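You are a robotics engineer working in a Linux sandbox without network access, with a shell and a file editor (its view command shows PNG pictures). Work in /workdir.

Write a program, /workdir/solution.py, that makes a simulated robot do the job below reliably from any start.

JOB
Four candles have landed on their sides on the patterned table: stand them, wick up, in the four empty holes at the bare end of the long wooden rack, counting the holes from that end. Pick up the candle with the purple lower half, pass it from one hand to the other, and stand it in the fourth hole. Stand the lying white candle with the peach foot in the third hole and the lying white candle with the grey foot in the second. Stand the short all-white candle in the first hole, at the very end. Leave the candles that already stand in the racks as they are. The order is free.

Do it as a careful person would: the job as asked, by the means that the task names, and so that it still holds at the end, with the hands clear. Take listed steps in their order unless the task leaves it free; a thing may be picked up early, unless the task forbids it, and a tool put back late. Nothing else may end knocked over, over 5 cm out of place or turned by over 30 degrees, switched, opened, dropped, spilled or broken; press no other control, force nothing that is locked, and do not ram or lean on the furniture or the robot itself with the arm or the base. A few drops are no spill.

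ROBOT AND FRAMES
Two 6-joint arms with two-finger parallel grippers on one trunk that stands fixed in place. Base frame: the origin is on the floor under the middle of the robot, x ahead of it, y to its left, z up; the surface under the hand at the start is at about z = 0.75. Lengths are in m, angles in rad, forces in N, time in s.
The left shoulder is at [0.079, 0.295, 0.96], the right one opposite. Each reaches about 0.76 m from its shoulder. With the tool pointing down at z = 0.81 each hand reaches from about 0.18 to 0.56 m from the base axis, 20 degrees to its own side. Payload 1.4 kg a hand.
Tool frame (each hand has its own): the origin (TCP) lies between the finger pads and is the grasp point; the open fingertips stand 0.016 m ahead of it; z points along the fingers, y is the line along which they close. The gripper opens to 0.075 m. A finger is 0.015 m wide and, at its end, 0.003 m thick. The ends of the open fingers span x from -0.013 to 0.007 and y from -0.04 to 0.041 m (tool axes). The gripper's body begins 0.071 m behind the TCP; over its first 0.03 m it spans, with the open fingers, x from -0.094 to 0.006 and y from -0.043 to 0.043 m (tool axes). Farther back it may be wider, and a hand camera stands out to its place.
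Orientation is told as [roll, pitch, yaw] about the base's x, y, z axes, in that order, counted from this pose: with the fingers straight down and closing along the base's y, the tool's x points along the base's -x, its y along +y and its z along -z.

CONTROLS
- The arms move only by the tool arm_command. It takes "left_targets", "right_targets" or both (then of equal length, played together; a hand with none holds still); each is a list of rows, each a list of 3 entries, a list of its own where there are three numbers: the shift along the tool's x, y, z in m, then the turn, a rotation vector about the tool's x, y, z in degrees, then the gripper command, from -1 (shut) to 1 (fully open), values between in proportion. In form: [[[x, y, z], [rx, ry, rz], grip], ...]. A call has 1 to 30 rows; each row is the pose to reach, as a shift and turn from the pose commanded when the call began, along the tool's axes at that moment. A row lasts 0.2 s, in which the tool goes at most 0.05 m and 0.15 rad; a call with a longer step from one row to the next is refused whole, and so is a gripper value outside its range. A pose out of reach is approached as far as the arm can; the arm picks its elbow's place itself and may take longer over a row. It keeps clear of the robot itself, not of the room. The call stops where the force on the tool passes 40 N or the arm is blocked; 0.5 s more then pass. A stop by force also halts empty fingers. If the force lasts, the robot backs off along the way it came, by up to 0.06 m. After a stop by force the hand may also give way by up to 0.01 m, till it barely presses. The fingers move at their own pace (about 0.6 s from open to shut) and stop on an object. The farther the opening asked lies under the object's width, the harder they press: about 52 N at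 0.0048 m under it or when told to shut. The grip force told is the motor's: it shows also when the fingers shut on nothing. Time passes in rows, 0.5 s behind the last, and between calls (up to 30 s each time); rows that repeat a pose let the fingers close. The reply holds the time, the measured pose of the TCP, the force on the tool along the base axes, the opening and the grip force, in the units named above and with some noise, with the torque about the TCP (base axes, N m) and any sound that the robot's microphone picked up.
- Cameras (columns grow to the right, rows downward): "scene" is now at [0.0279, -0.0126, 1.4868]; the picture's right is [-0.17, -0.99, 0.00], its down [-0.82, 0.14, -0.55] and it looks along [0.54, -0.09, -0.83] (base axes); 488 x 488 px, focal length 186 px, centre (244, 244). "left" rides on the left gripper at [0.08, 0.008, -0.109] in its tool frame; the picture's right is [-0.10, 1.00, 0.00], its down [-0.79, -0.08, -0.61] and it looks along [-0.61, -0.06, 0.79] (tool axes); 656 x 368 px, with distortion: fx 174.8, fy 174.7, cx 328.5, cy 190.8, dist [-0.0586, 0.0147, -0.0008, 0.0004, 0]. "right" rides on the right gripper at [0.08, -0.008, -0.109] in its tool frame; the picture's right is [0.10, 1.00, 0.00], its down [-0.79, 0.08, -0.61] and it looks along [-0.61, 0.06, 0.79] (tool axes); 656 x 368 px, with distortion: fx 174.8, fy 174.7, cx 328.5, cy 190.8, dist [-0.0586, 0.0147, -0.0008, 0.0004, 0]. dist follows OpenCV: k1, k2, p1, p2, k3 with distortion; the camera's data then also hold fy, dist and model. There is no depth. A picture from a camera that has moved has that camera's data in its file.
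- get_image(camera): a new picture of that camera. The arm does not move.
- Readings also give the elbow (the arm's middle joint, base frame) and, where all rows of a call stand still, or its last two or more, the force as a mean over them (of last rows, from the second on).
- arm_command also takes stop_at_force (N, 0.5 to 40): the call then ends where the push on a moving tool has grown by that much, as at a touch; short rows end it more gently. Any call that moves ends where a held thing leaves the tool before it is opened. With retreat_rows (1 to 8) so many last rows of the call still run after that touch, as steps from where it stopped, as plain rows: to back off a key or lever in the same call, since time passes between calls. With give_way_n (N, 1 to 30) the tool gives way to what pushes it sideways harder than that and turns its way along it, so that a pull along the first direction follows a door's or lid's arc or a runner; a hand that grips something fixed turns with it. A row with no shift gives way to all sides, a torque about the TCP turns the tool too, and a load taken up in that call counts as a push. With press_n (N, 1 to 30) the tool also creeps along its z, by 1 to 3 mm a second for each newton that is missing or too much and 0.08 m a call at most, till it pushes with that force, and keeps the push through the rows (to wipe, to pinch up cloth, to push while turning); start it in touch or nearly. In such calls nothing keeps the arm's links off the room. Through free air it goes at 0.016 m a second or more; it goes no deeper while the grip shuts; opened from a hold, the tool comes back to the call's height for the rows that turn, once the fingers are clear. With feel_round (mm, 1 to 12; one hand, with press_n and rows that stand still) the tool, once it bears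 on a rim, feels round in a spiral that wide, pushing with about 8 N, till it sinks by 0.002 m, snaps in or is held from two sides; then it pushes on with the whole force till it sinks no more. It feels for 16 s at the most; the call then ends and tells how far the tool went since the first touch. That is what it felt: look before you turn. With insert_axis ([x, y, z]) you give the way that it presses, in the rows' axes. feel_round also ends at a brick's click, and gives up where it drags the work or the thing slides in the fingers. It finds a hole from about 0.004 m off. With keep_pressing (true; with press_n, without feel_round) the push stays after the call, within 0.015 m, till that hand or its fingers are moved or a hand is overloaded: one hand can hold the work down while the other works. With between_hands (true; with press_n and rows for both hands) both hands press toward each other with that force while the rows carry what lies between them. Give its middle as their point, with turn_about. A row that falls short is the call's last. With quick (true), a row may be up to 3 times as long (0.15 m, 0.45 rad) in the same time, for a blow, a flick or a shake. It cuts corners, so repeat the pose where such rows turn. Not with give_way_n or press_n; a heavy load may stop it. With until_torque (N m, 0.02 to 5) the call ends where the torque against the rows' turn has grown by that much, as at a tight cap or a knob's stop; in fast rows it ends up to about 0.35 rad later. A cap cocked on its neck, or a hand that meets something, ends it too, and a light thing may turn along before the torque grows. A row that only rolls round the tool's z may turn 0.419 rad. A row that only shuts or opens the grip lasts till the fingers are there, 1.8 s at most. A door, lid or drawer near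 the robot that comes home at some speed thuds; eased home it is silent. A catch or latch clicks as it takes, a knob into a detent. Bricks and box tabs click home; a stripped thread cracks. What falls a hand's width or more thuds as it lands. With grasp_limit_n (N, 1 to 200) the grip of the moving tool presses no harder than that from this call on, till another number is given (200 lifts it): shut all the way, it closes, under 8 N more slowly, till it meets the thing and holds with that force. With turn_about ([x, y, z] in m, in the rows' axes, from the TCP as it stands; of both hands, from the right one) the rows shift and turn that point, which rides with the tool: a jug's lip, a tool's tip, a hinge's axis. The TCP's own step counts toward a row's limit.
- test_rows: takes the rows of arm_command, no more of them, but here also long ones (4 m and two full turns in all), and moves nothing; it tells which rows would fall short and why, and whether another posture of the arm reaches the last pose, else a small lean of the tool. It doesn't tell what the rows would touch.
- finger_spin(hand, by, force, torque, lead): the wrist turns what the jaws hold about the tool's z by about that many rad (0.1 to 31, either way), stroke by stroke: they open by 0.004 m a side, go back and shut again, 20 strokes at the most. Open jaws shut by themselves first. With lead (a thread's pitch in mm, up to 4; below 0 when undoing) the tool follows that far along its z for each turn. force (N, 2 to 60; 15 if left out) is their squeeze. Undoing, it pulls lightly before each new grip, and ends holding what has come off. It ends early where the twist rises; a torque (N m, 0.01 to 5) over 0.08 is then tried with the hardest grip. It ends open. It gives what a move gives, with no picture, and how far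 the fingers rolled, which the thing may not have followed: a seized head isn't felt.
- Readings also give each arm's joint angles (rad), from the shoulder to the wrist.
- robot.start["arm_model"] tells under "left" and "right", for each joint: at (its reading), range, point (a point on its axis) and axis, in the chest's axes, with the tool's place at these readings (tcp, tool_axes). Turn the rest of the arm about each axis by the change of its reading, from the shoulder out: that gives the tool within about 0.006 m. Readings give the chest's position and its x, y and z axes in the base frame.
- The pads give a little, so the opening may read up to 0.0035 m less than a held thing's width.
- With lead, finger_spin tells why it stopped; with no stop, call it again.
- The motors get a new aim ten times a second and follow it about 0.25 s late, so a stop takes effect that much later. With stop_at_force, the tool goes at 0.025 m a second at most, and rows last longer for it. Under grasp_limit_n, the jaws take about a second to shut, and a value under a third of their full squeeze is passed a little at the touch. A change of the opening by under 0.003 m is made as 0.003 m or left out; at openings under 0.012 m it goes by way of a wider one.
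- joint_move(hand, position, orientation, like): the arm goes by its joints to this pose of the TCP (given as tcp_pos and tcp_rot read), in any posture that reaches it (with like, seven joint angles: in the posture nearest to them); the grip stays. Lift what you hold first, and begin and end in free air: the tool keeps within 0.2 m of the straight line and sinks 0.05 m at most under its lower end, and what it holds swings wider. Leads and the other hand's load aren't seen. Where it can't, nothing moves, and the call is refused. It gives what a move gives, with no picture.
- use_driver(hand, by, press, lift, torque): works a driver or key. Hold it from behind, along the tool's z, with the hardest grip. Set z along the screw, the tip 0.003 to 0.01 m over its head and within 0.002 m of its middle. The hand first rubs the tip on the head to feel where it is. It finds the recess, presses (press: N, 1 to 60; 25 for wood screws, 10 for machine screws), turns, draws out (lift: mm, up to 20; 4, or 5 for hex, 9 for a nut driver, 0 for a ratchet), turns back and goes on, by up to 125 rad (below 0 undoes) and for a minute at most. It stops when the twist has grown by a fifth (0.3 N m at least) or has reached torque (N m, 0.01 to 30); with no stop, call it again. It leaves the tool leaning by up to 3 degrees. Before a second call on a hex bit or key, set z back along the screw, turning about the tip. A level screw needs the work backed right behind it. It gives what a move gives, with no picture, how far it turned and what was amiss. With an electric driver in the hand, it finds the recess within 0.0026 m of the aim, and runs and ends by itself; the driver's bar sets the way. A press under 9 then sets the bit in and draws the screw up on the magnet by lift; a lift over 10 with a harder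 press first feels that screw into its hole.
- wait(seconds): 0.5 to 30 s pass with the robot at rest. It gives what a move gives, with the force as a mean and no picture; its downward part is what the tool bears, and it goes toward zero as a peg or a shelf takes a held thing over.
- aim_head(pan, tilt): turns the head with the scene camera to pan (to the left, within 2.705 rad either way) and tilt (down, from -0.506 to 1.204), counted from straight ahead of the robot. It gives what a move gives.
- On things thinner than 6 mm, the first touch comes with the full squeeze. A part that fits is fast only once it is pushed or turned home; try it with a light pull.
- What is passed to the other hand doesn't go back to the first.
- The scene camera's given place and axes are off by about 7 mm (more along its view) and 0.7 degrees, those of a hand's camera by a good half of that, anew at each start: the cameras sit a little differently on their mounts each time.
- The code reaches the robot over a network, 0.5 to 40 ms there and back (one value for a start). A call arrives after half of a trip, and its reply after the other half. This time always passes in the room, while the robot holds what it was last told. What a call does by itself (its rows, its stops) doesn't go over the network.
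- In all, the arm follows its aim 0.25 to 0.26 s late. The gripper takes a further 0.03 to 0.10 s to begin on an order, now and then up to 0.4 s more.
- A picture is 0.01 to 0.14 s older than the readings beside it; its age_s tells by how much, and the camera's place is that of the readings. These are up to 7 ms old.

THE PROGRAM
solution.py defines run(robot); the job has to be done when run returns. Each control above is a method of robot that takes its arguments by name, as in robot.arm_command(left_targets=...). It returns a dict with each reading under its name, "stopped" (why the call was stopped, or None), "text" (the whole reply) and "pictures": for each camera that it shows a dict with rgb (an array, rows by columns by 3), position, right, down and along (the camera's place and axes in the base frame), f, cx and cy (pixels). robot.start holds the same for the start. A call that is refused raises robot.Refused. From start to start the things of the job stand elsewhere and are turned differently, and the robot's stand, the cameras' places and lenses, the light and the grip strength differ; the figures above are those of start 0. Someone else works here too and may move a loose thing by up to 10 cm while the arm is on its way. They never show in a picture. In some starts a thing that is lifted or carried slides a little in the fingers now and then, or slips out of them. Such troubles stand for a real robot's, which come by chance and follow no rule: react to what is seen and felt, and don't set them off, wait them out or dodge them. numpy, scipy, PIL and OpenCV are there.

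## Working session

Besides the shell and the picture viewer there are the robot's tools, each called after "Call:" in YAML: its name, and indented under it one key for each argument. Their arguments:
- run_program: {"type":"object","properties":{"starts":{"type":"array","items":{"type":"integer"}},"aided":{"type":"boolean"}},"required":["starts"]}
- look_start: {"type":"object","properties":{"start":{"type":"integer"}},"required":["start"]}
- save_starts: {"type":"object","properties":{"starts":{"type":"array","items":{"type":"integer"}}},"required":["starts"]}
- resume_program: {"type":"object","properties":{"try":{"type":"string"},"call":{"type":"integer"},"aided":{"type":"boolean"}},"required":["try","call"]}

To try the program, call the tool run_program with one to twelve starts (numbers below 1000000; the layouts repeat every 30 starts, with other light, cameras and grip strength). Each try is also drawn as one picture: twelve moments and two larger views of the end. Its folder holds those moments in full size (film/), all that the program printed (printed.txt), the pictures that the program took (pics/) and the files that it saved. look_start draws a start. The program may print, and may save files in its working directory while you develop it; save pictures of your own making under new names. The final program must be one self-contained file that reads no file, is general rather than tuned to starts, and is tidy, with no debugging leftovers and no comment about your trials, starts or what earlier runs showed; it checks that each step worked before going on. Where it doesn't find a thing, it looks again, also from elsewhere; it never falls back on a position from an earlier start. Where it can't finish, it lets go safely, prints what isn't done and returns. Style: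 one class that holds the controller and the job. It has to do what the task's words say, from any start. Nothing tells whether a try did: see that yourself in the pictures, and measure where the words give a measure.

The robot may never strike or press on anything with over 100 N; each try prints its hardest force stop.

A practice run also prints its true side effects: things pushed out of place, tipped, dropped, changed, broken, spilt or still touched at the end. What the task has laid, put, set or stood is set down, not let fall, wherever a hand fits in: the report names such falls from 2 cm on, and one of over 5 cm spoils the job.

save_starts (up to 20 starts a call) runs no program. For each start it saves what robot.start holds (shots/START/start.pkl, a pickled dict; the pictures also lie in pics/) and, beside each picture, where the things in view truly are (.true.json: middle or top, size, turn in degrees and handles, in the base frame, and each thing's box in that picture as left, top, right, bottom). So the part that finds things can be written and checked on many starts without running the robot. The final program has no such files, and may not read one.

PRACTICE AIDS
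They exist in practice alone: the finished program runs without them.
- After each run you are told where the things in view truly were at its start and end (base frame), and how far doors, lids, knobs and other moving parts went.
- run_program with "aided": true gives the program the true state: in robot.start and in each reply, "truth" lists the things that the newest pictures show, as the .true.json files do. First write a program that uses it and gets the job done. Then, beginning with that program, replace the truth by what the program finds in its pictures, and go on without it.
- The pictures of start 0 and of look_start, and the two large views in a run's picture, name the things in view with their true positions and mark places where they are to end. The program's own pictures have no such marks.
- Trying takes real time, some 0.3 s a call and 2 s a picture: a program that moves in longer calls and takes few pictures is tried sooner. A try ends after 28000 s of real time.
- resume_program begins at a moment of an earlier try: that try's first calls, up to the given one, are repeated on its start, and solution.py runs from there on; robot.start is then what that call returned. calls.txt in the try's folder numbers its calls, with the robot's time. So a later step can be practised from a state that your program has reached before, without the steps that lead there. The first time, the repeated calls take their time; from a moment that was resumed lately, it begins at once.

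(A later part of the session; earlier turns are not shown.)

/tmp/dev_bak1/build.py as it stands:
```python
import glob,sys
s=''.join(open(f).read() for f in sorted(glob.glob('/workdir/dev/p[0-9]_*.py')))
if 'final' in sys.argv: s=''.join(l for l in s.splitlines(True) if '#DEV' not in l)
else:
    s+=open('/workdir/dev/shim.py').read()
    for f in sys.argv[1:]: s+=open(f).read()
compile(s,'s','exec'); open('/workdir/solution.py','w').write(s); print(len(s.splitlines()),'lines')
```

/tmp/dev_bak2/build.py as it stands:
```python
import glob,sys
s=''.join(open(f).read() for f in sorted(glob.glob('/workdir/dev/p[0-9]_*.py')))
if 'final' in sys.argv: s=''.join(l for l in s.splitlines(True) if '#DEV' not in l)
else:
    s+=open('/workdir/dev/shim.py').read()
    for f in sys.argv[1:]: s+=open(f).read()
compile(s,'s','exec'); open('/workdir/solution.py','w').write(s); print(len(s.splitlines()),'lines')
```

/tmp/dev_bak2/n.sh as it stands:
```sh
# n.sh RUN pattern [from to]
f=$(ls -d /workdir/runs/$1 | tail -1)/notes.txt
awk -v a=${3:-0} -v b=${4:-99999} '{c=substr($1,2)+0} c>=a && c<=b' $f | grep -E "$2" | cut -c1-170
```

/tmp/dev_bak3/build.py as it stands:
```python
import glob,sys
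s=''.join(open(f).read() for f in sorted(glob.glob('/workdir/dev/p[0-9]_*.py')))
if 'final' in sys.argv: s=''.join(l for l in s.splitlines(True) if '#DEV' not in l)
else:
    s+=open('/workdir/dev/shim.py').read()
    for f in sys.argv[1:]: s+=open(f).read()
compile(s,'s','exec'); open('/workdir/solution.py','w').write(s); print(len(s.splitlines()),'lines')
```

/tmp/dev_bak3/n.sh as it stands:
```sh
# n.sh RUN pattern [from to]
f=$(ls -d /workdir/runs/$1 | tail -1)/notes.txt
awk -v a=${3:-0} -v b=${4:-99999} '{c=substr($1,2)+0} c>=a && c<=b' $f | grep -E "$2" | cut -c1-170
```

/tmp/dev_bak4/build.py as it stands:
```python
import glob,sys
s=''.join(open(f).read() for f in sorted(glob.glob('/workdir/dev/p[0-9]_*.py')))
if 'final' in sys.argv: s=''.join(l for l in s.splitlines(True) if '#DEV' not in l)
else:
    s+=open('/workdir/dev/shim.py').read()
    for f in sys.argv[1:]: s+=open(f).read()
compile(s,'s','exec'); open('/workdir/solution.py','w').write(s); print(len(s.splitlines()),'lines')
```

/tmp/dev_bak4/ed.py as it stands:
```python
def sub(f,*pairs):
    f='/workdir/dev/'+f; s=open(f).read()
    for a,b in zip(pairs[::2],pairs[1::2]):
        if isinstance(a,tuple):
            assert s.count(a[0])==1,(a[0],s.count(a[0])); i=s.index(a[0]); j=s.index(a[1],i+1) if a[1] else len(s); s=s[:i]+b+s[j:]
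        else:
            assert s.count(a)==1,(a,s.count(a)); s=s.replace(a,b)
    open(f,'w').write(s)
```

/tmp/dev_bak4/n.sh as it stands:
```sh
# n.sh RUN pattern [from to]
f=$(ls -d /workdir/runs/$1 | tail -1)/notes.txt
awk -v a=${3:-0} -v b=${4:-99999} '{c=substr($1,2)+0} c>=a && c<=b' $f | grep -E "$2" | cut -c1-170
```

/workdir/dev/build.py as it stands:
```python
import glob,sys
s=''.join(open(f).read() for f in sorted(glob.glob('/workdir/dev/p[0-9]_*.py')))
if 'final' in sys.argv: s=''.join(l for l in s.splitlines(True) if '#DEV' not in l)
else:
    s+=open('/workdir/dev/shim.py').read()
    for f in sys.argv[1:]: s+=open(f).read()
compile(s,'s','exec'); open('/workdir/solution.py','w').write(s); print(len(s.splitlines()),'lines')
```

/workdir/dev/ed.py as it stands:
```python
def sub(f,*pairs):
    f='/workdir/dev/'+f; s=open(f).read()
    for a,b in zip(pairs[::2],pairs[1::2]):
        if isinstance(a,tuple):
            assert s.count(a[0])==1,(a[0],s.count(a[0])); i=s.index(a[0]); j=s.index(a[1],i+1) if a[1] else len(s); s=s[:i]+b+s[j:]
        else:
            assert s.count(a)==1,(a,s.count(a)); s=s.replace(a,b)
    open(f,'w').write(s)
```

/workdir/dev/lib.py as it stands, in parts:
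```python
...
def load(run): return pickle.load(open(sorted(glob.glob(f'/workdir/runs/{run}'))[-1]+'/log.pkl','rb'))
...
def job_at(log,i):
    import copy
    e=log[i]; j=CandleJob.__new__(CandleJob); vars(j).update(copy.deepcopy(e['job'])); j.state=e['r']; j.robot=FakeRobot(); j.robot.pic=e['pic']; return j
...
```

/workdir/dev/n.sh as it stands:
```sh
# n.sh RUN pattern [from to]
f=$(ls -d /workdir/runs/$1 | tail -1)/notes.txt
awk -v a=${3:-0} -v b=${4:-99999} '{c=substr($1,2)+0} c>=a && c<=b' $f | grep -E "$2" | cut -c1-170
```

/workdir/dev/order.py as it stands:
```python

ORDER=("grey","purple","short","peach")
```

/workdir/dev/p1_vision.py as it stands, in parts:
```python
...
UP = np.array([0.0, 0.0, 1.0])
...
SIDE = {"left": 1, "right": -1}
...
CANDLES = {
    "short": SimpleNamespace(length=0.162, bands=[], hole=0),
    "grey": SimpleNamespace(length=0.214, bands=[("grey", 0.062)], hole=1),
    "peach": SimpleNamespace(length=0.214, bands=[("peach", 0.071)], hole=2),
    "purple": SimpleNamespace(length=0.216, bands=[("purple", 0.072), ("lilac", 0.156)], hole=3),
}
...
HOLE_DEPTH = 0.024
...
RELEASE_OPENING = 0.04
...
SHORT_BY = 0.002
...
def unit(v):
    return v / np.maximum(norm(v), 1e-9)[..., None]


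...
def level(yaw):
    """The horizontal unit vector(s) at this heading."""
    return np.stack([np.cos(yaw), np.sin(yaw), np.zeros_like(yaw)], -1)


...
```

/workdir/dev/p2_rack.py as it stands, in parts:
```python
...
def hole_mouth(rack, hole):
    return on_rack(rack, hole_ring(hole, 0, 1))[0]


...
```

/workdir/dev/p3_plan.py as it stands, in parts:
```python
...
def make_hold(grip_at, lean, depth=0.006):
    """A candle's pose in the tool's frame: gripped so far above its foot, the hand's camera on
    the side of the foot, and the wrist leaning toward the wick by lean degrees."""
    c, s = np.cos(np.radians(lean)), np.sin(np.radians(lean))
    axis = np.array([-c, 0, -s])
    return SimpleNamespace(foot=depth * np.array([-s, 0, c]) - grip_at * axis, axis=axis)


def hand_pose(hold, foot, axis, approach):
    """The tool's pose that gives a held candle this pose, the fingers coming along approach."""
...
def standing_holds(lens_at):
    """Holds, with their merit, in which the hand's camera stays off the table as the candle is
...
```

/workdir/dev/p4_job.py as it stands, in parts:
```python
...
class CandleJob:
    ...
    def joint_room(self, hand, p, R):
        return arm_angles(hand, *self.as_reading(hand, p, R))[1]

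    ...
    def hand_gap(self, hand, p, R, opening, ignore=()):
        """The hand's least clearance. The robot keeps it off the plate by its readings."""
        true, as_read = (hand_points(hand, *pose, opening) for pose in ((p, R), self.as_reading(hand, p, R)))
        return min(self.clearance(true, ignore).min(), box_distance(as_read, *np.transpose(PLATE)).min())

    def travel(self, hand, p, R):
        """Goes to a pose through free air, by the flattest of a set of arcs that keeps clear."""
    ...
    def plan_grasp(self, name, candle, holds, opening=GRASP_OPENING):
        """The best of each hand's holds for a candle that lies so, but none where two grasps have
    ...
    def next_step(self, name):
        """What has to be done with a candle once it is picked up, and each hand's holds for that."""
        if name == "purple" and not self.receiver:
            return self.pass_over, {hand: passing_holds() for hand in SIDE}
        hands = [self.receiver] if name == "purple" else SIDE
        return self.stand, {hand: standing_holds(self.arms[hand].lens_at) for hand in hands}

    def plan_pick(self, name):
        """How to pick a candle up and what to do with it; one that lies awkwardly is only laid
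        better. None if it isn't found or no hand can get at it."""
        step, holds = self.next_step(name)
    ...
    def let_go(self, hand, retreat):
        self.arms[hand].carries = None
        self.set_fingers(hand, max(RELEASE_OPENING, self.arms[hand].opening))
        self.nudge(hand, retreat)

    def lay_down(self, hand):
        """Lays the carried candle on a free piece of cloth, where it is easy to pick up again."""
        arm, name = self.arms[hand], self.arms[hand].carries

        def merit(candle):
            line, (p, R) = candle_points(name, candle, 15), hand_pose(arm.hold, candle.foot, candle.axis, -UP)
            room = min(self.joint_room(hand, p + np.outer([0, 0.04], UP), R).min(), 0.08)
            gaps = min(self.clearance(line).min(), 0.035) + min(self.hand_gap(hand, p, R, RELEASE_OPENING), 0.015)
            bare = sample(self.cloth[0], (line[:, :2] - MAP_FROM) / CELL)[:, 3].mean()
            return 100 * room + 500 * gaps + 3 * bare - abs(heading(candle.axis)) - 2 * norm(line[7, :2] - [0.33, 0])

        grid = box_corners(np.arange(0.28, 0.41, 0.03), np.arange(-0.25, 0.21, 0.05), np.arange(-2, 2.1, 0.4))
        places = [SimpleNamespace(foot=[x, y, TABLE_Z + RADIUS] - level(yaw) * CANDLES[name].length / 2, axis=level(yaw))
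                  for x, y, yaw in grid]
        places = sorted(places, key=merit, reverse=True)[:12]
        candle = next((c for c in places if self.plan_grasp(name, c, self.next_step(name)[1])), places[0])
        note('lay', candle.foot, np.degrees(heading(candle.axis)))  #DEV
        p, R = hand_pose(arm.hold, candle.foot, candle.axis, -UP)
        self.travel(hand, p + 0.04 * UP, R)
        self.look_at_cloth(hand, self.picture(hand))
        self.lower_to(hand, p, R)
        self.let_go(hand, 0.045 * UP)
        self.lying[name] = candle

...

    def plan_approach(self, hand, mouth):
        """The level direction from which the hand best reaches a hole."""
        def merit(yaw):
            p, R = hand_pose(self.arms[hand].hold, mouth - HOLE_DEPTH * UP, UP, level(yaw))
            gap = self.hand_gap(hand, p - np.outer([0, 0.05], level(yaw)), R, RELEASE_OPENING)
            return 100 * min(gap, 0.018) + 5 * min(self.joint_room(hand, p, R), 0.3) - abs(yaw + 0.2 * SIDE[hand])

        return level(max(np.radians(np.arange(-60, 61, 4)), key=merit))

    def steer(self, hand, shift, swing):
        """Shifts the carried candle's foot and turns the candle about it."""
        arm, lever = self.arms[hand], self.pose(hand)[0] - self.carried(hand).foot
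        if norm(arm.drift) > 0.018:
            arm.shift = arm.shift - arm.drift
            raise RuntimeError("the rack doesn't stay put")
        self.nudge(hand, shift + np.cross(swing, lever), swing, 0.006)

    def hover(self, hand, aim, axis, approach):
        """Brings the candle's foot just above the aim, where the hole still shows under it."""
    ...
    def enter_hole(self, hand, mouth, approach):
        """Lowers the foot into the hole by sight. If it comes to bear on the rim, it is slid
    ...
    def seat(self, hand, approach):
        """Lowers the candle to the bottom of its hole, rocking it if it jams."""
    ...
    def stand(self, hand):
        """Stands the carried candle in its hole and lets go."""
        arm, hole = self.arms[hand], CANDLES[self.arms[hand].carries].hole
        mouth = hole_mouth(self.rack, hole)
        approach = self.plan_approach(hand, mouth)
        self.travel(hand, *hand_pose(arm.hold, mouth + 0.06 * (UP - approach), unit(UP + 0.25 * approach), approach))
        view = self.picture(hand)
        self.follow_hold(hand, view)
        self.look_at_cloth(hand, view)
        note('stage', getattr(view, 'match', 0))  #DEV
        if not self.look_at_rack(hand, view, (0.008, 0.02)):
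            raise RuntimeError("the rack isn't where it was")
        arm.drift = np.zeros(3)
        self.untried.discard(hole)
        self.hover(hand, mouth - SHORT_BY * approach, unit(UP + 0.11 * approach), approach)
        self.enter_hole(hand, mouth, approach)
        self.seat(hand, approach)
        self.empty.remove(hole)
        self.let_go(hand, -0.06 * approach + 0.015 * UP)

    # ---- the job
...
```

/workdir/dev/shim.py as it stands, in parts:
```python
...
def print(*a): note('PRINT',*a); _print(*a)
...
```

```bash
cd /workdir/dev; cat > mv.py <<'E'
import pickle,sys,numpy as np
np.set_printoptions(precision=1,suppress=True,linewidth=200)
C=pickle.load(open(f'/workdir/runs/{sys.argv[1]}/moves.pkl','rb'))
for i in range(int(sys.argv[2])-1,int(sys.argv[3])):
    n,kw,r=C[i]
    if n=='arm_command':
        h=list(kw)[0][:-8]; rows=kw[h+'_targets']; print(i+1,h[0],len(rows),np.array(r[h+'_tcp_pos'])*1000,np.degrees(r[h+'_tcp_rot']),r[h+'_contact_force'],r[h+'_ft_torque'],r[h+'_grip_width'])
E
python mv.py 024_start63 183 192; bash n.sh 024_start63 'ins|seated|travel|plan ' 150 193 | tail -n 40 | cut -c1-140 | sed -n '1,6p;14,40p'; python mv.py 022_start76 71 79;  bash n.sh 022_start76 'ins|seated|travel' 71 79
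```

```text
184 l 1 [ 572.7 -128.9  863.5] [ -0.2 -59.8 -18.3] [-7.4, 7.5, 0.5] [0.01, 0.09, -0.07] 0.0206
186 l 1 [ 574.4 -129.   857.7] [  1.1 -59.2 -19.5] [-10.4, 9.1, 1.0] [0.02, 0.08, 0.0] 0.0206
188 l 3 [ 575.  -128.1  845.1] [ -2.2 -64.9 -16.3] [4.7, -4.1, 0.8] [0.13, 0.2, -0.03] 0.0206
189 l 2 [ 572.5 -131.9  845.3] [ -2.9 -64.9 -16.3] [-1.7, -1.4, 0.2] [-0.01, 0.03, -0.04] 0.0397
190 l 7 [ 520.6 -109.5  857.1] [ -3.4 -65.5 -15.5] [6.0, -4.4, -1.9] [0.07, 0.06, -0.09] 0.0397
191 l 24 [271.3 392.6 976. ] [ 8.  -5.2 -4.2] [-4.6, -2.8, -2.9] [0.09, -0.1, 0.06] 0.0745
192 l 4 [265.5 450.6 996.8] [1.  2.  0.7] [-5.1, -4.2, -3.3] [0.11, -0.03, 0.09] 0.0745
c151 p56 ins [-1.7 1.6 3.8] tilt [5.6 -2.3] n 34175 lag -13 err [-1.3 -0.8 -0.1] truetilt 6
c152 p57 ins [-1.7 1.6 3.9] tilt [5.6 -2.2] n 35177 lag -13 err [-1.3 -0.8 -0.1] truetilt 6
c154 p58 ins [-1.4 1.5 4.1] tilt [5.6 -2.2] n 35177 lag -10 err [-1.045 -0.761 0.136] truetilt 6
c156 p59 ins [0.2 -0.3 6.1] tilt [4.9 -1.7] n 37176 lag -5 err [-1.4 -0.9 0.2] truetilt 6
c158 p60 ins [0.4 -0.5 4.4] tilt [4.7 -1.5] n 36176 lag -3 err [-1.5 -0.7 -0.4] truetilt 6
c160 p61 ins [-1.1 1.3 -0.6] tilt [5.1 -1.8] n 23148 lag -5 err [-1.3 -0.4 -0.5] truetilt 6
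c175 p69 ins [-1.9 1.7 -4.9] tilt [4.8 -1.3] n 23151 lag -1 err [-1.7 -0.3 0.3] truetilt 5
c177 p70 ins [-2.0 1.7 -4.9] tilt [4.8 -1.3] n 23151 lag -1 err [-1.7 -0.3 0.3] truetilt 5
c179 p71 ins [-1.1 0.7 -3.9] tilt [4.7 -1.2] n 23148 lag 0 err [-2.0 -0.1 0.3] truetilt 5
c181 p72 ins [-0.4 -0.0 -3.7] tilt [4.8 -1.3] n 23150 lag 0 err [-2.2 0.0 0.4] truetilt 5
c183 p73 ins [-0.4 0.2 -4.3] tilt [5.2 -1.8] n 23149 lag -1 err [-1.6 -0.5 0.8] truetilt 6
c185 p74 ins [-0.5 0.3 -5.4] tilt [5.6 -2.3] n 23152 lag 0 err [-1.1 -0.2 -0.3] truetilt 6
c187 p75 ins [-1.0 0.6 -11.0] tilt [5.8 -3.2] n 23153 lag -6 err [-1.2 -0.2 -0.1] truetilt 7
c188 p75 seated [6.3 -2.9 -23.7] -0.005
c190 p75 travel left [0.250 0.450 1.000] [-0.070 0.050 0.000] 0.234 gap 0.011 stray 0.012
c193 p76 plan peach left stand (0.290 0.009 0.086 15.000 0.050)
c193 p76 travel left [0.367 0.123 0.890] [0.000 0.000 0.030] 0.010 gap 0.033 stray 0.006
72 r 1 [517.2 -31.  860.6] [  2.3 -60.8  12.4] [-5.2, -3.7, 0.7] [-0.03, 0.05, 0.01] 0.0207
74 r 1 [518.8 -30.6 857.8] [  1.9 -60.6  12.7] [-6.6, -4.6, 1.0] [0.1, 0.0, 0.03] 0.0207
76 r 4 [515.4 -30.8 843.9] [  4.4 -66.1  10.8] [0.0, -0.2, 1.4] [-0.02, 0.14, -0.03] 0.0207
77 r 2 [518.3 -29.  848.7] [  6.2 -67.5   9.2] [0.2, -0.3, 1.9] [-0.08, 0.1, 0.04] 0.0396
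78 r 7 [461. -47. 856.] [  4.4 -67.2  10.9] [5.6, 2.8, -3.4] [-0.09, 0.1, 0.08] 0.0396
79 r 21 [ 276.8 -444.5  992.9] [-0.3  1.  -1.7] [-3.4, 1.7, -1.8] [-0.05, 0.02, -0.07] 0.0747
c71 p25 ins [-4.2 -2.8 -3.1] tilt [6.8 2.3] n 95442 lag -5 err [-3.9 -1.3 1.7] truetilt 7
c73 p26 ins [-3.5 -1.9 -5.4] tilt [7.1 2.4] n 96444 lag -6 err [-2.8 -1.3 1.4] truetilt 7
c75 p27 ins [-4.0 -1.9 -8.1] tilt [7.2 2.6] n 96446 lag -6 err [-4.1 -2.0 1.6] truetilt 7
c76 p27 seated [-0.7 0.7 -22.0] -0.003
c78 p27 travel right [0.250 -0.450 1.000] [0.000 0.000 0.030] 0.010 gap 0.047 stray 0.009
```

```bash
cd /workdir/dev; cat > t_a.py <<'E'
exec(open('/workdir/dev/lib.py').read())
log=load('021_start36'); j=job_at(log,2); o0=j.rack.origin.copy(); j.lying={}
for a in j.arms.values(): a.shift=np.zeros(3); a.twist=np.eye(3)
def info(hand,hold,mouth,yaw):
    ap=level(yaw); p,R=hand_pose(hold,mouth-HOLE_DEPTH*UP,UP,ap)
    return j.hand_gap(hand,p-np.outer([0,0.05],ap),R,RELEASE_OPENING), j.joint_room(hand,p,R), j.joint_room(hand,*hand_pose(hold,mouth+0.06*(UP-ap),unit(UP+0.25*ap),ap))
for dx,dy in ((0,0.05),(0,0),(0,-0.05),(0.05,0.05),(0.05,0),(0.05,-0.05)):
    j.rack.origin=o0+[dx,dy,0]; o=[]
    for hole,empty in ((0,{0,1,2,3}),(2,{1,2,3}),(1,{1,3}),(3,{3}),(0,{0}),(2,{2})):
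        j.empty=empty|{5}; mouth=hole_mouth(j.rack,hole); s=f'h{hole}'
        for hand in SIDE:
            hold=make_hold(0.08,21)
            def merit(yaw):
                g,r,rs=info(hand,hold,mouth,yaw); return 100*min(g,.018)+5*min(r,.3)-abs(yaw+0.2*SIDE[hand])
            yaw=max(np.radians(np.arange(-60,61,4)),key=merit); g,r,rs=info(hand,hold,mouth,yaw)
            s+=f' {hand[0]}{np.degrees(yaw):3.0f} {g*1000:2.0f} {r*100:2.0f} {rs*100:2.0f} {merit(yaw):.1f}'
        o.append(s)
    print(dx,dy,' | '.join(o))
E
python t_a.py
```

```text
0 0.05 h0 l-12 46 95 106 3.3 r 12 46 79 103 3.3 | h2 l-12 35 74 96 3.3 r 12 36 97 104 3.3 | h1 l-12 18 80 101 3.3 r 12 19 85 106 3.3 | h3 l-12 18 55 74 3.3 r 12 19 86 95 3.3 | h0 l 32  4 35 -11 1.1 r 52 19 82 106 2.6 | h2 l-20 -8 71 92 0.5 r 16 -12 96 110 0.3
0 0 h0 l-12 46 94 101 3.3 r 12 46 70 90 3.3 | h2 l-12 35 84 111 3.3 r 12 36 88 110 3.3 | h1 l-12 18 91 102 3.3 r 12 19 74 93 3.3 | h3 l-12 18 68 86 3.3 r 12 19 92 100 3.3 | h0 l 24 -2 38 -11 0.7 r 52 19 81 100 2.6 | h2 l-20 -8 78 105 0.5 r 16 -12 85 115 0.3
0 -0.05 h0 l-12 46 88 85 3.3 r 12 46 62 80 3.3 | h2 l-12 35 94 106 3.3 r 12 36 78 102 3.3 | h1 l-12 18 89 97 3.3 r 12 19 61 79 3.3 | h3 l-12 18 80 101 3.3 r 12 19 85 106 3.3 | h0 l-20 -8 103 98 0.5 r 52 19 77 91 2.6 | h2 l-20 -8 88 121 0.5 r 16 -12 76 100 0.3
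0.05 0.05 h0 l-12 46 102 112 3.3 r 12 46 87 121 3.3 | h2 l-12 35 83 115 3.3 r 12 36 104 107 3.3 | h1 l-12 18 87 116 3.3 r 12 19 91 112 3.3 | h3 l-12 18 71 92 3.3 r 12 19 94 94 3.3 | h0 l 28  1 41 -11 0.9 r 52 19 94 107 2.6 | h2 l-20 -8 80 112 0.5 r 16 -12 104 111 0.3
0.05 0 h0 l-12 46 100 92 3.3 r 12 46 79 109 3.3 | h2 l-12 35 92 119 3.3 r 12 36 96 116 3.3 | h1 l-12 18 97 109 3.3 r 12 19 82 109 3.3 | h3 l-12 18 78 103 3.3 r 12 19 100 106 3.3 | h0 l-20 -8 108 102 0.5 r 52 19 91 98 2.6 | h2 l-20 -8 87 125 0.5 r 16 -12 93 123 0.3
0.05 -0.05 h0 l-12 46 85 59 3.3 r 12 46 74 99 3.3 | h2 l-12 35 102 112 3.3 r 12 36 87 121 3.3 | h1 l-12 18 96 103 3.3 r 12 19 74 97 3.3 | h3 l-12 18 87 115 3.3 r 12 19 91 112 3.3 | h0 l-20 -8 94 74 0.5 r 52 19 81 90 2.6 | h2 l-20 -8 96 124 0.5 r 16 -12 85 119 0.3
```

```bash
cd /workdir/dev; cat > e.py <<'E'
from ed import sub
sub('p4_job.py',
'''        hands = [self.receiver] if name == "purple" else SIDE
        return self.stand, {hand: standing_holds(self.arms[hand].lens_at) for hand in hands}
''','''        hands = [self.receiver] if name == "purple" else SIDE
        mouth = hole_mouth(self.rack, CANDLES[name].hole)
        merits = {hand: self.plan_approach(hand, make_hold(0.08, 21), mouth).merit for hand in hands}
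        able = [hand for hand in hands if merits[hand] > max(merits.values()) - 1]
        return self.stand, {hand: standing_holds(self.arms[hand].lens_at) if hand in able else [] for hand in hands}
''',
('    def plan_approach(','    def steer('),
'''    def plan_approach(self, hand, hold, mouth):
        """The level direction from which the hand best reaches a hole, with its merit and the
        pose in which the hand first looks at the rack."""
        plans = []
        for yaw in np.radians(np.arange(-60, 61, 4)):
            way = level(yaw)
            lookout = hand_pose(hold, mouth + 0.06 * (UP - way), unit(UP + 0.25 * way), way)
            p, R = hand_pose(hold, mouth - HOLE_DEPTH * UP, UP, way)
            gap = min(self.hand_gap(hand, p - np.outer([0, 0.05], way), R, RELEASE_OPENING), 0.018)
            room = min(self.joint_room(hand, p, R), self.joint_room(hand, *lookout), 0.3)
            merit = 100 * gap + 10 * room - abs(yaw + 0.2 * SIDE[hand])
            plans.append(SimpleNamespace(way=way, lookout=lookout, merit=merit))
        return max(plans, key=lambda plan: plan.merit)

''',
'''        approach = self.plan_approach(hand, mouth)
        self.travel(hand, *hand_pose(arm.hold, mouth + 0.06 * (UP - approach), unit(UP + 0.25 * approach), approach))
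''','''        plan = self.plan_approach(hand, arm.hold, mouth)
        self.travel(hand, *plan.lookout)
''',
'''        self.hover(hand, mouth - SHORT_BY * approach, unit(UP + 0.11 * approach), approach)
        self.enter_hole(hand, mouth, approach)
        self.seat(hand, approach)
        self.empty.remove(hole)
        self.let_go(hand, -0.06 * approach + 0.015 * UP)
''','''        self.hover(hand, mouth - SHORT_BY * plan.way, unit(UP + 0.11 * plan.way), plan.way)
        self.enter_hole(hand, mouth, plan.way)
        self.seat(hand, plan.way)
        self.empty.remove(hole)
        self.let_go(hand, -0.06 * plan.way + 0.015 * UP)
''',
'''        places = sorted(places, key=merit, reverse=True)[:12]
        candle = next((c for c in places if self.plan_grasp(name, c, self.next_step(name)[1])), places[0])
''','''        places, (_, holds) = sorted(places, key=merit, reverse=True)[:60], self.next_step(name)
        candle = next((place for place in places if self.plan_grasp(name, place, holds)), places[0])
''')
E
python e.py; cd ..; python dev/build.py dev/order.py
```

```text
1534 lines
```

Call:
run_program:
  starts: [63,106]
  aided: true

```text
start 63: the program ran to its end; ended at 299 s after 219 calls; force stops 0; side effects: none; picture: runs/025_start63/film.png
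truly, at the start (base frame, m): lilac dipped candle middle [0.433, -0.2, 0.761], turned 90.0 degrees; third free rack hole top [0.532, 0.018, 0.773], turned 90.0 degrees; drying block middle [1.751, -1.1, 0.823], turned -9.0 degrees; peach dipped candle middle [0.399, 0.117, 0.761], turned 90.0 degrees; fourth free rack hole top [0.562, -0.032, 0.773], turned 90.0 degrees; grey dipped candle middle [0.399, 0.017, 0.761], turned 90.0 degrees; fifth free rack hole top [0.532, -0.082, 0.773], turned 90.0 degrees; short candle middle [0.407, -0.1, 0.761], turned 90.0 degrees; last free rack hole top [0.562, -0.132, 0.773], turned 90.0 degrees; gold dot candle middle [0.562, 0.068, 0.886], turned -150.0 degrees; dotted candle middle [0.525, 0.217, 0.875], turned 159.0 degrees; mint dipped candle middle [0.549, 0.181, 0.875], turned 161.0 degrees; copper painted candle middle [0.547, 0.247, 0.876], turned 160.0 degrees; end drying rack middle [0.548, 0.1, 0.773], turned 90.0 degrees; cloud pattern candle middle [0.522, 0.289, 0.875], turned 157.0 degrees; plastic pot middle [0.444, 0.327, 0.775], turned 90.0 degrees
truly, at the end (base frame, m): lilac dipped candle middle [0.545, 0.024, 0.887], turned -169.0 degrees; third free rack hole top [0.533, 0.019, 0.773], turned 90.0 degrees; drying block middle [1.751, -1.1, 0.823], turned -9.0 degrees; peach dipped candle middle [0.563, -0.032, 0.886], turned 76.0 degrees; fourth free rack hole top [0.563, -0.031, 0.773], turned 90.0 degrees; grey dipped candle middle [0.533, -0.082, 0.886], turned 89.0 degrees; fifth free rack hole top [0.533, -0.081, 0.773], turned 90.0 degrees; short candle middle [0.562, -0.131, 0.86], turned 171.0 degrees; last free rack hole top [0.564, -0.131, 0.773], turned 90.0 degrees; mobile phone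 middle [0.235, 0.418, 0.754], turned 92.0 degrees; ribbed glass middle [0.365, 0.547, 0.806], turned 90.0 degrees; floral napkin middle [0.313, 0.612, 0.75], its own corners [[0.267, 0.67, 0.75], [0.273, 0.551, 0.75], [0.358, 0.554, 0.75], [0.352, 0.674, 0.75]], 100% lying open; ribbed glass middle [0.45, 0.584, 0.806], turned 90.0 degrees; lavender candle middle [0.534, 0.494, 0.875], turned 154.0 degrees; brush pot middle [0.47, 0.493, 0.775], turned 90.0 degrees; plastic pot middle [0.444, 0.327, 0.775], turned 90.0 degrees
Setback: the rack isn't where it was

start 106: the program ran to its end; ended at 269 s after 202 calls; force stops 0; side effects: none; picture: runs/025_start106/film.png
truly, at the start (base frame, m): lilac dipped candle middle [0.383, -0.1, 0.761], turned 90.0 degrees; third free rack hole top [0.482, 0.118, 0.773], turned 90.0 degrees; drying block middle [1.68, -1.017, 0.823], turned -66.0 degrees; peach dipped candle middle [0.349, 0.217, 0.761], turned 90.0 degrees; fourth free rack hole top [0.512, 0.068, 0.773], turned 90.0 degrees; grey dipped candle middle [0.349, 0.117, 0.761], turned 90.0 degrees; fifth free rack hole top [0.482, 0.018, 0.773], turned 90.0 degrees; short candle middle [0.357, 0.0, 0.761], turned 90.0 degrees; last free rack hole top [0.512, -0.032, 0.773], turned 90.0 degrees; gold dot candle middle [0.512, 0.168, 0.886], turned -150.0 degrees; mint dipped candle middle [0.499, 0.281, 0.875], turned 161.0 degrees; dotted candle middle [0.475, 0.317, 0.875], turned 159.0 degrees; end drying rack middle [0.498, 0.2, 0.773], turned 90.0 degrees; copper painted candle middle [0.497, 0.347, 0.876], turned 160.0 degrees; cloud pattern candle middle [0.472, 0.389, 0.875], turned 157.0 degrees; spotted candle middle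 [0.498, 0.414, 0.878], turned 159.0 degrees
truly, at the end (base frame, m): lilac dipped candle middle [0.484, 0.119, 0.886], turned -171.0 degrees; third free rack hole top [0.485, 0.119, 0.773], turned 91.0 degrees; drying block middle [1.68, -1.017, 0.823], turned -66.0 degrees; peach dipped candle middle [0.515, 0.069, 0.886], turned 14.0 degrees; fourth free rack hole top [0.516, 0.069, 0.773], turned 91.0 degrees; grey dipped candle middle [0.486, 0.019, 0.886], turned 88.0 degrees; fifth free rack hole top [0.486, 0.019, 0.773], turned 91.0 degrees; short candle middle [0.517, -0.03, 0.86], turned 144.0 degrees; last free rack hole top [0.517, -0.031, 0.773], turned 91.0 degrees; cloud pattern candle middle [0.473, 0.389, 0.875], turned 157.0 degrees; mobile phone middle [0.185, 0.518, 0.754], turned 92.0 degrees; plastic pot middle [0.394, 0.427, 0.775], turned 90.0 degrees; spotted candle middle [0.498, 0.415, 0.878], turned 159.0 degrees; dotted candle middle [0.476, 0.317, 0.875], turned 159.0 degrees; fir sprig candle middle [0.495, 0.504, 0.879], turned 156.0 degrees; copper painted candle middle [0.498, 0.348, 0.876], turned 161.0 degrees
Setback: the left arm stopped short: stopped in row 5 (left hand): the held thing left the tool; the commanded pose is now the measured one
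```

```bash
cd /workdir; python dev/build.py final; awk 'length>110 {print FILENAME":"NR": "length": "$0}' solution.py | cut -c13-200; cat > /tmp/u.py <<'E'
import ast,re,collections
s=open('/workdir/solution.py').read(); t=ast.parse(s)
words=collections.Counter()
for n in ast.walk(t):
    if isinstance(n,ast.Name) and isinstance(n.ctx,ast.Load): words[n.id]+=1
    if isinstance(n,ast.Attribute) and isinstance(n.ctx,ast.Load): words[n.attr]+=1
for n in ast.walk(t):
    if isinstance(n,ast.FunctionDef):
        if not words[n.name]: print('unused def',n.name)
        loads={m.id for m in ast.walk(n) if isinstance(m,ast.Name) and isinstance(m.ctx,ast.Load)}
        for m in ast.walk(n):
            if isinstance(m,ast.Name) and isinstance(m.ctx,ast.Store) and m.id not in loads and m.id!='_': print('unused local',n.name,m.id)
        for a in n.args.args:
            if a.arg not in loads: print('unused arg',n.name,a.arg)
    if isinstance(n,ast.Attribute) and isinstance(n.ctx,ast.Store) and not words[n.attr]: print('unused attr',n.attr)
    if isinstance(n,ast.Call) and getattr(n.func,'id','')=='SimpleNamespace':
        for k in n.keywords:
            if not words[k.arg]: print('unused field',k.arg)
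for n in t.body:
    if isinstance(n,ast.Assign) and not words[n.targets[0].id]: print('unused const',n.targets[0].id)
E
python /tmp/u.py; grep -n 'note\|DEV\|record\|truth\|open(' solution.py
```

```text
1449 lines
330: 112:         misfit = ramp(s.blue + 0.04 * s.glare, 0.05, 0.015) + ramp(s.red + 0.015 * s.glare, 0.015, -0.01) + pink
436: 114:         return colour_step(*(sample(view.colour, project(view, points + step * way)) for step in (pixel, -pixel)))
440: 130:     edges = [np.tanh(change(line + (shifts[:, None] + side * (RADIUS + swells))[..., None, None] * across, across) / 0.3).mean(-1)
464: 112:     fits = [((0.3 - colour_misfit(colour, s, 0.95) - blocked) * free).astype(np.float32) for colour, _ in bands]
502: 122:     return max(({name: fit for name, fit in zip(options, fits) if fit} for fits in itertools.product(*likely)), key=worth)
559: 115:         return np.mean((woodness(shades(view, sample(view.colour, pixels))) - 0.5) * sample(view.free, pixels), -1)
564: 111:     end = wood([RACK_END + 0.006], crosswise, [0]) - wood([RACK_END - 0.008, RACK_END - 0.025], crosswise, [0])
633: 111:     strength = change * (woodness(s) * np.where(is_hole[:, None], lit, 1))[:, :-6] * free[:, :-6] * free[:, 6:]
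669: 111:                            agreeing=agree @ (1 + 2 * is_hole), shown=sample(view.free, at) @ (1 + 2 * is_hole))
743: 111:     points = np.vstack(parts + [a + t * (b - a) for part in parts for a, b in itertools.combinations(part, 2)])
835: 118:         holds += [(hold, merit), (SimpleNamespace(foot=hold.foot + length * hold.axis, axis=-hold.axis), merit - 0.5)]
910: 114:             rows = [[((p - p0) @ R0).tolist(), np.degrees(turn_vector(R0.T @ R)).tolist(), grip] for p, R in part]
978: 116:             return 400 * np.sum(np.maximum(0.03 - gaps, 0) ** 2) + 20 * np.sum(tight ** 2) + norm(bulge - 0.02 * UP)
1046: 120:                 options[name].append(SimpleNamespace(foot=old.foot, axis=old.axis, score=(old.score + LEAST_SCORE) / 2))
1074: 119:         self.empty = self.untried | {hole for hole in range(HOLES_USED) if hole_darkness(view, self.rack, hole) > 0.52}
1086: 115:             return norm(p - above) + 10 * max(0.03 - gap, 0) + max(0.1 - self.joint_room(hand, p, FINGERS_DOWN), 0)
1090: 120:         self.travel(hand, min(above + box_corners(np.arange(-0.2, 0.15, 0.02), [0], (0, 0.05)), key=cost), FINGERS_DOWN)
1096: 112:         candle = trace_foot(view, self.carried(hand), np.clip(grip_height(arm.hold) - 0.015, 0.01, 0.045), play)
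1139: 116:         return self.stand, {hand: standing_holds(self.arms[hand].lens_at) if hand in able else [] for hand in hands}
1209: 116:         arm.hold = meant = in_tool(SimpleNamespace(foot=below + (seen.foot - below) @ axis * axis, axis=axis), p, R)
1231: 117:             return 30 * min(*gaps, 0.035) + 5 * min(*rooms, 0.2) - norm(foot - [0.28, 0, TABLE_Z]) - abs(axis[1]) / 4
1236: 112:             approach = {hand: unit(np.cross(across, axis) - 1.4 * side * across) for hand, side in SIDE.items()}
1260: 114:             p, R = hand_pose(holds[taker], candle.foot - distance * approach[taker], candle.axis, approach[taker])
1288: 114:             gaps = min(self.clearance(line).min(), 0.035) + min(self.hand_gap(hand, p, R, RELEASE_OPENING), 0.015)
1290: 117:             return 100 * room + 500 * gaps + 3 * bare - abs(heading(candle.axis)) - 2 * norm(line[7, :2] - [0.33, 0])
1293: 121:         places = [SimpleNamespace(foot=[x, y, TABLE_Z + RADIUS] - level(yaw) * CANDLES[name].length / 2, axis=level(yaw))
1368: 117:             self.steer(hand, np.clip([0.7 * (goal - ahead), -0.8 * aside, -sink], -0.004, 0.004) @ axes, np.zeros(3))
unused def __init__
```

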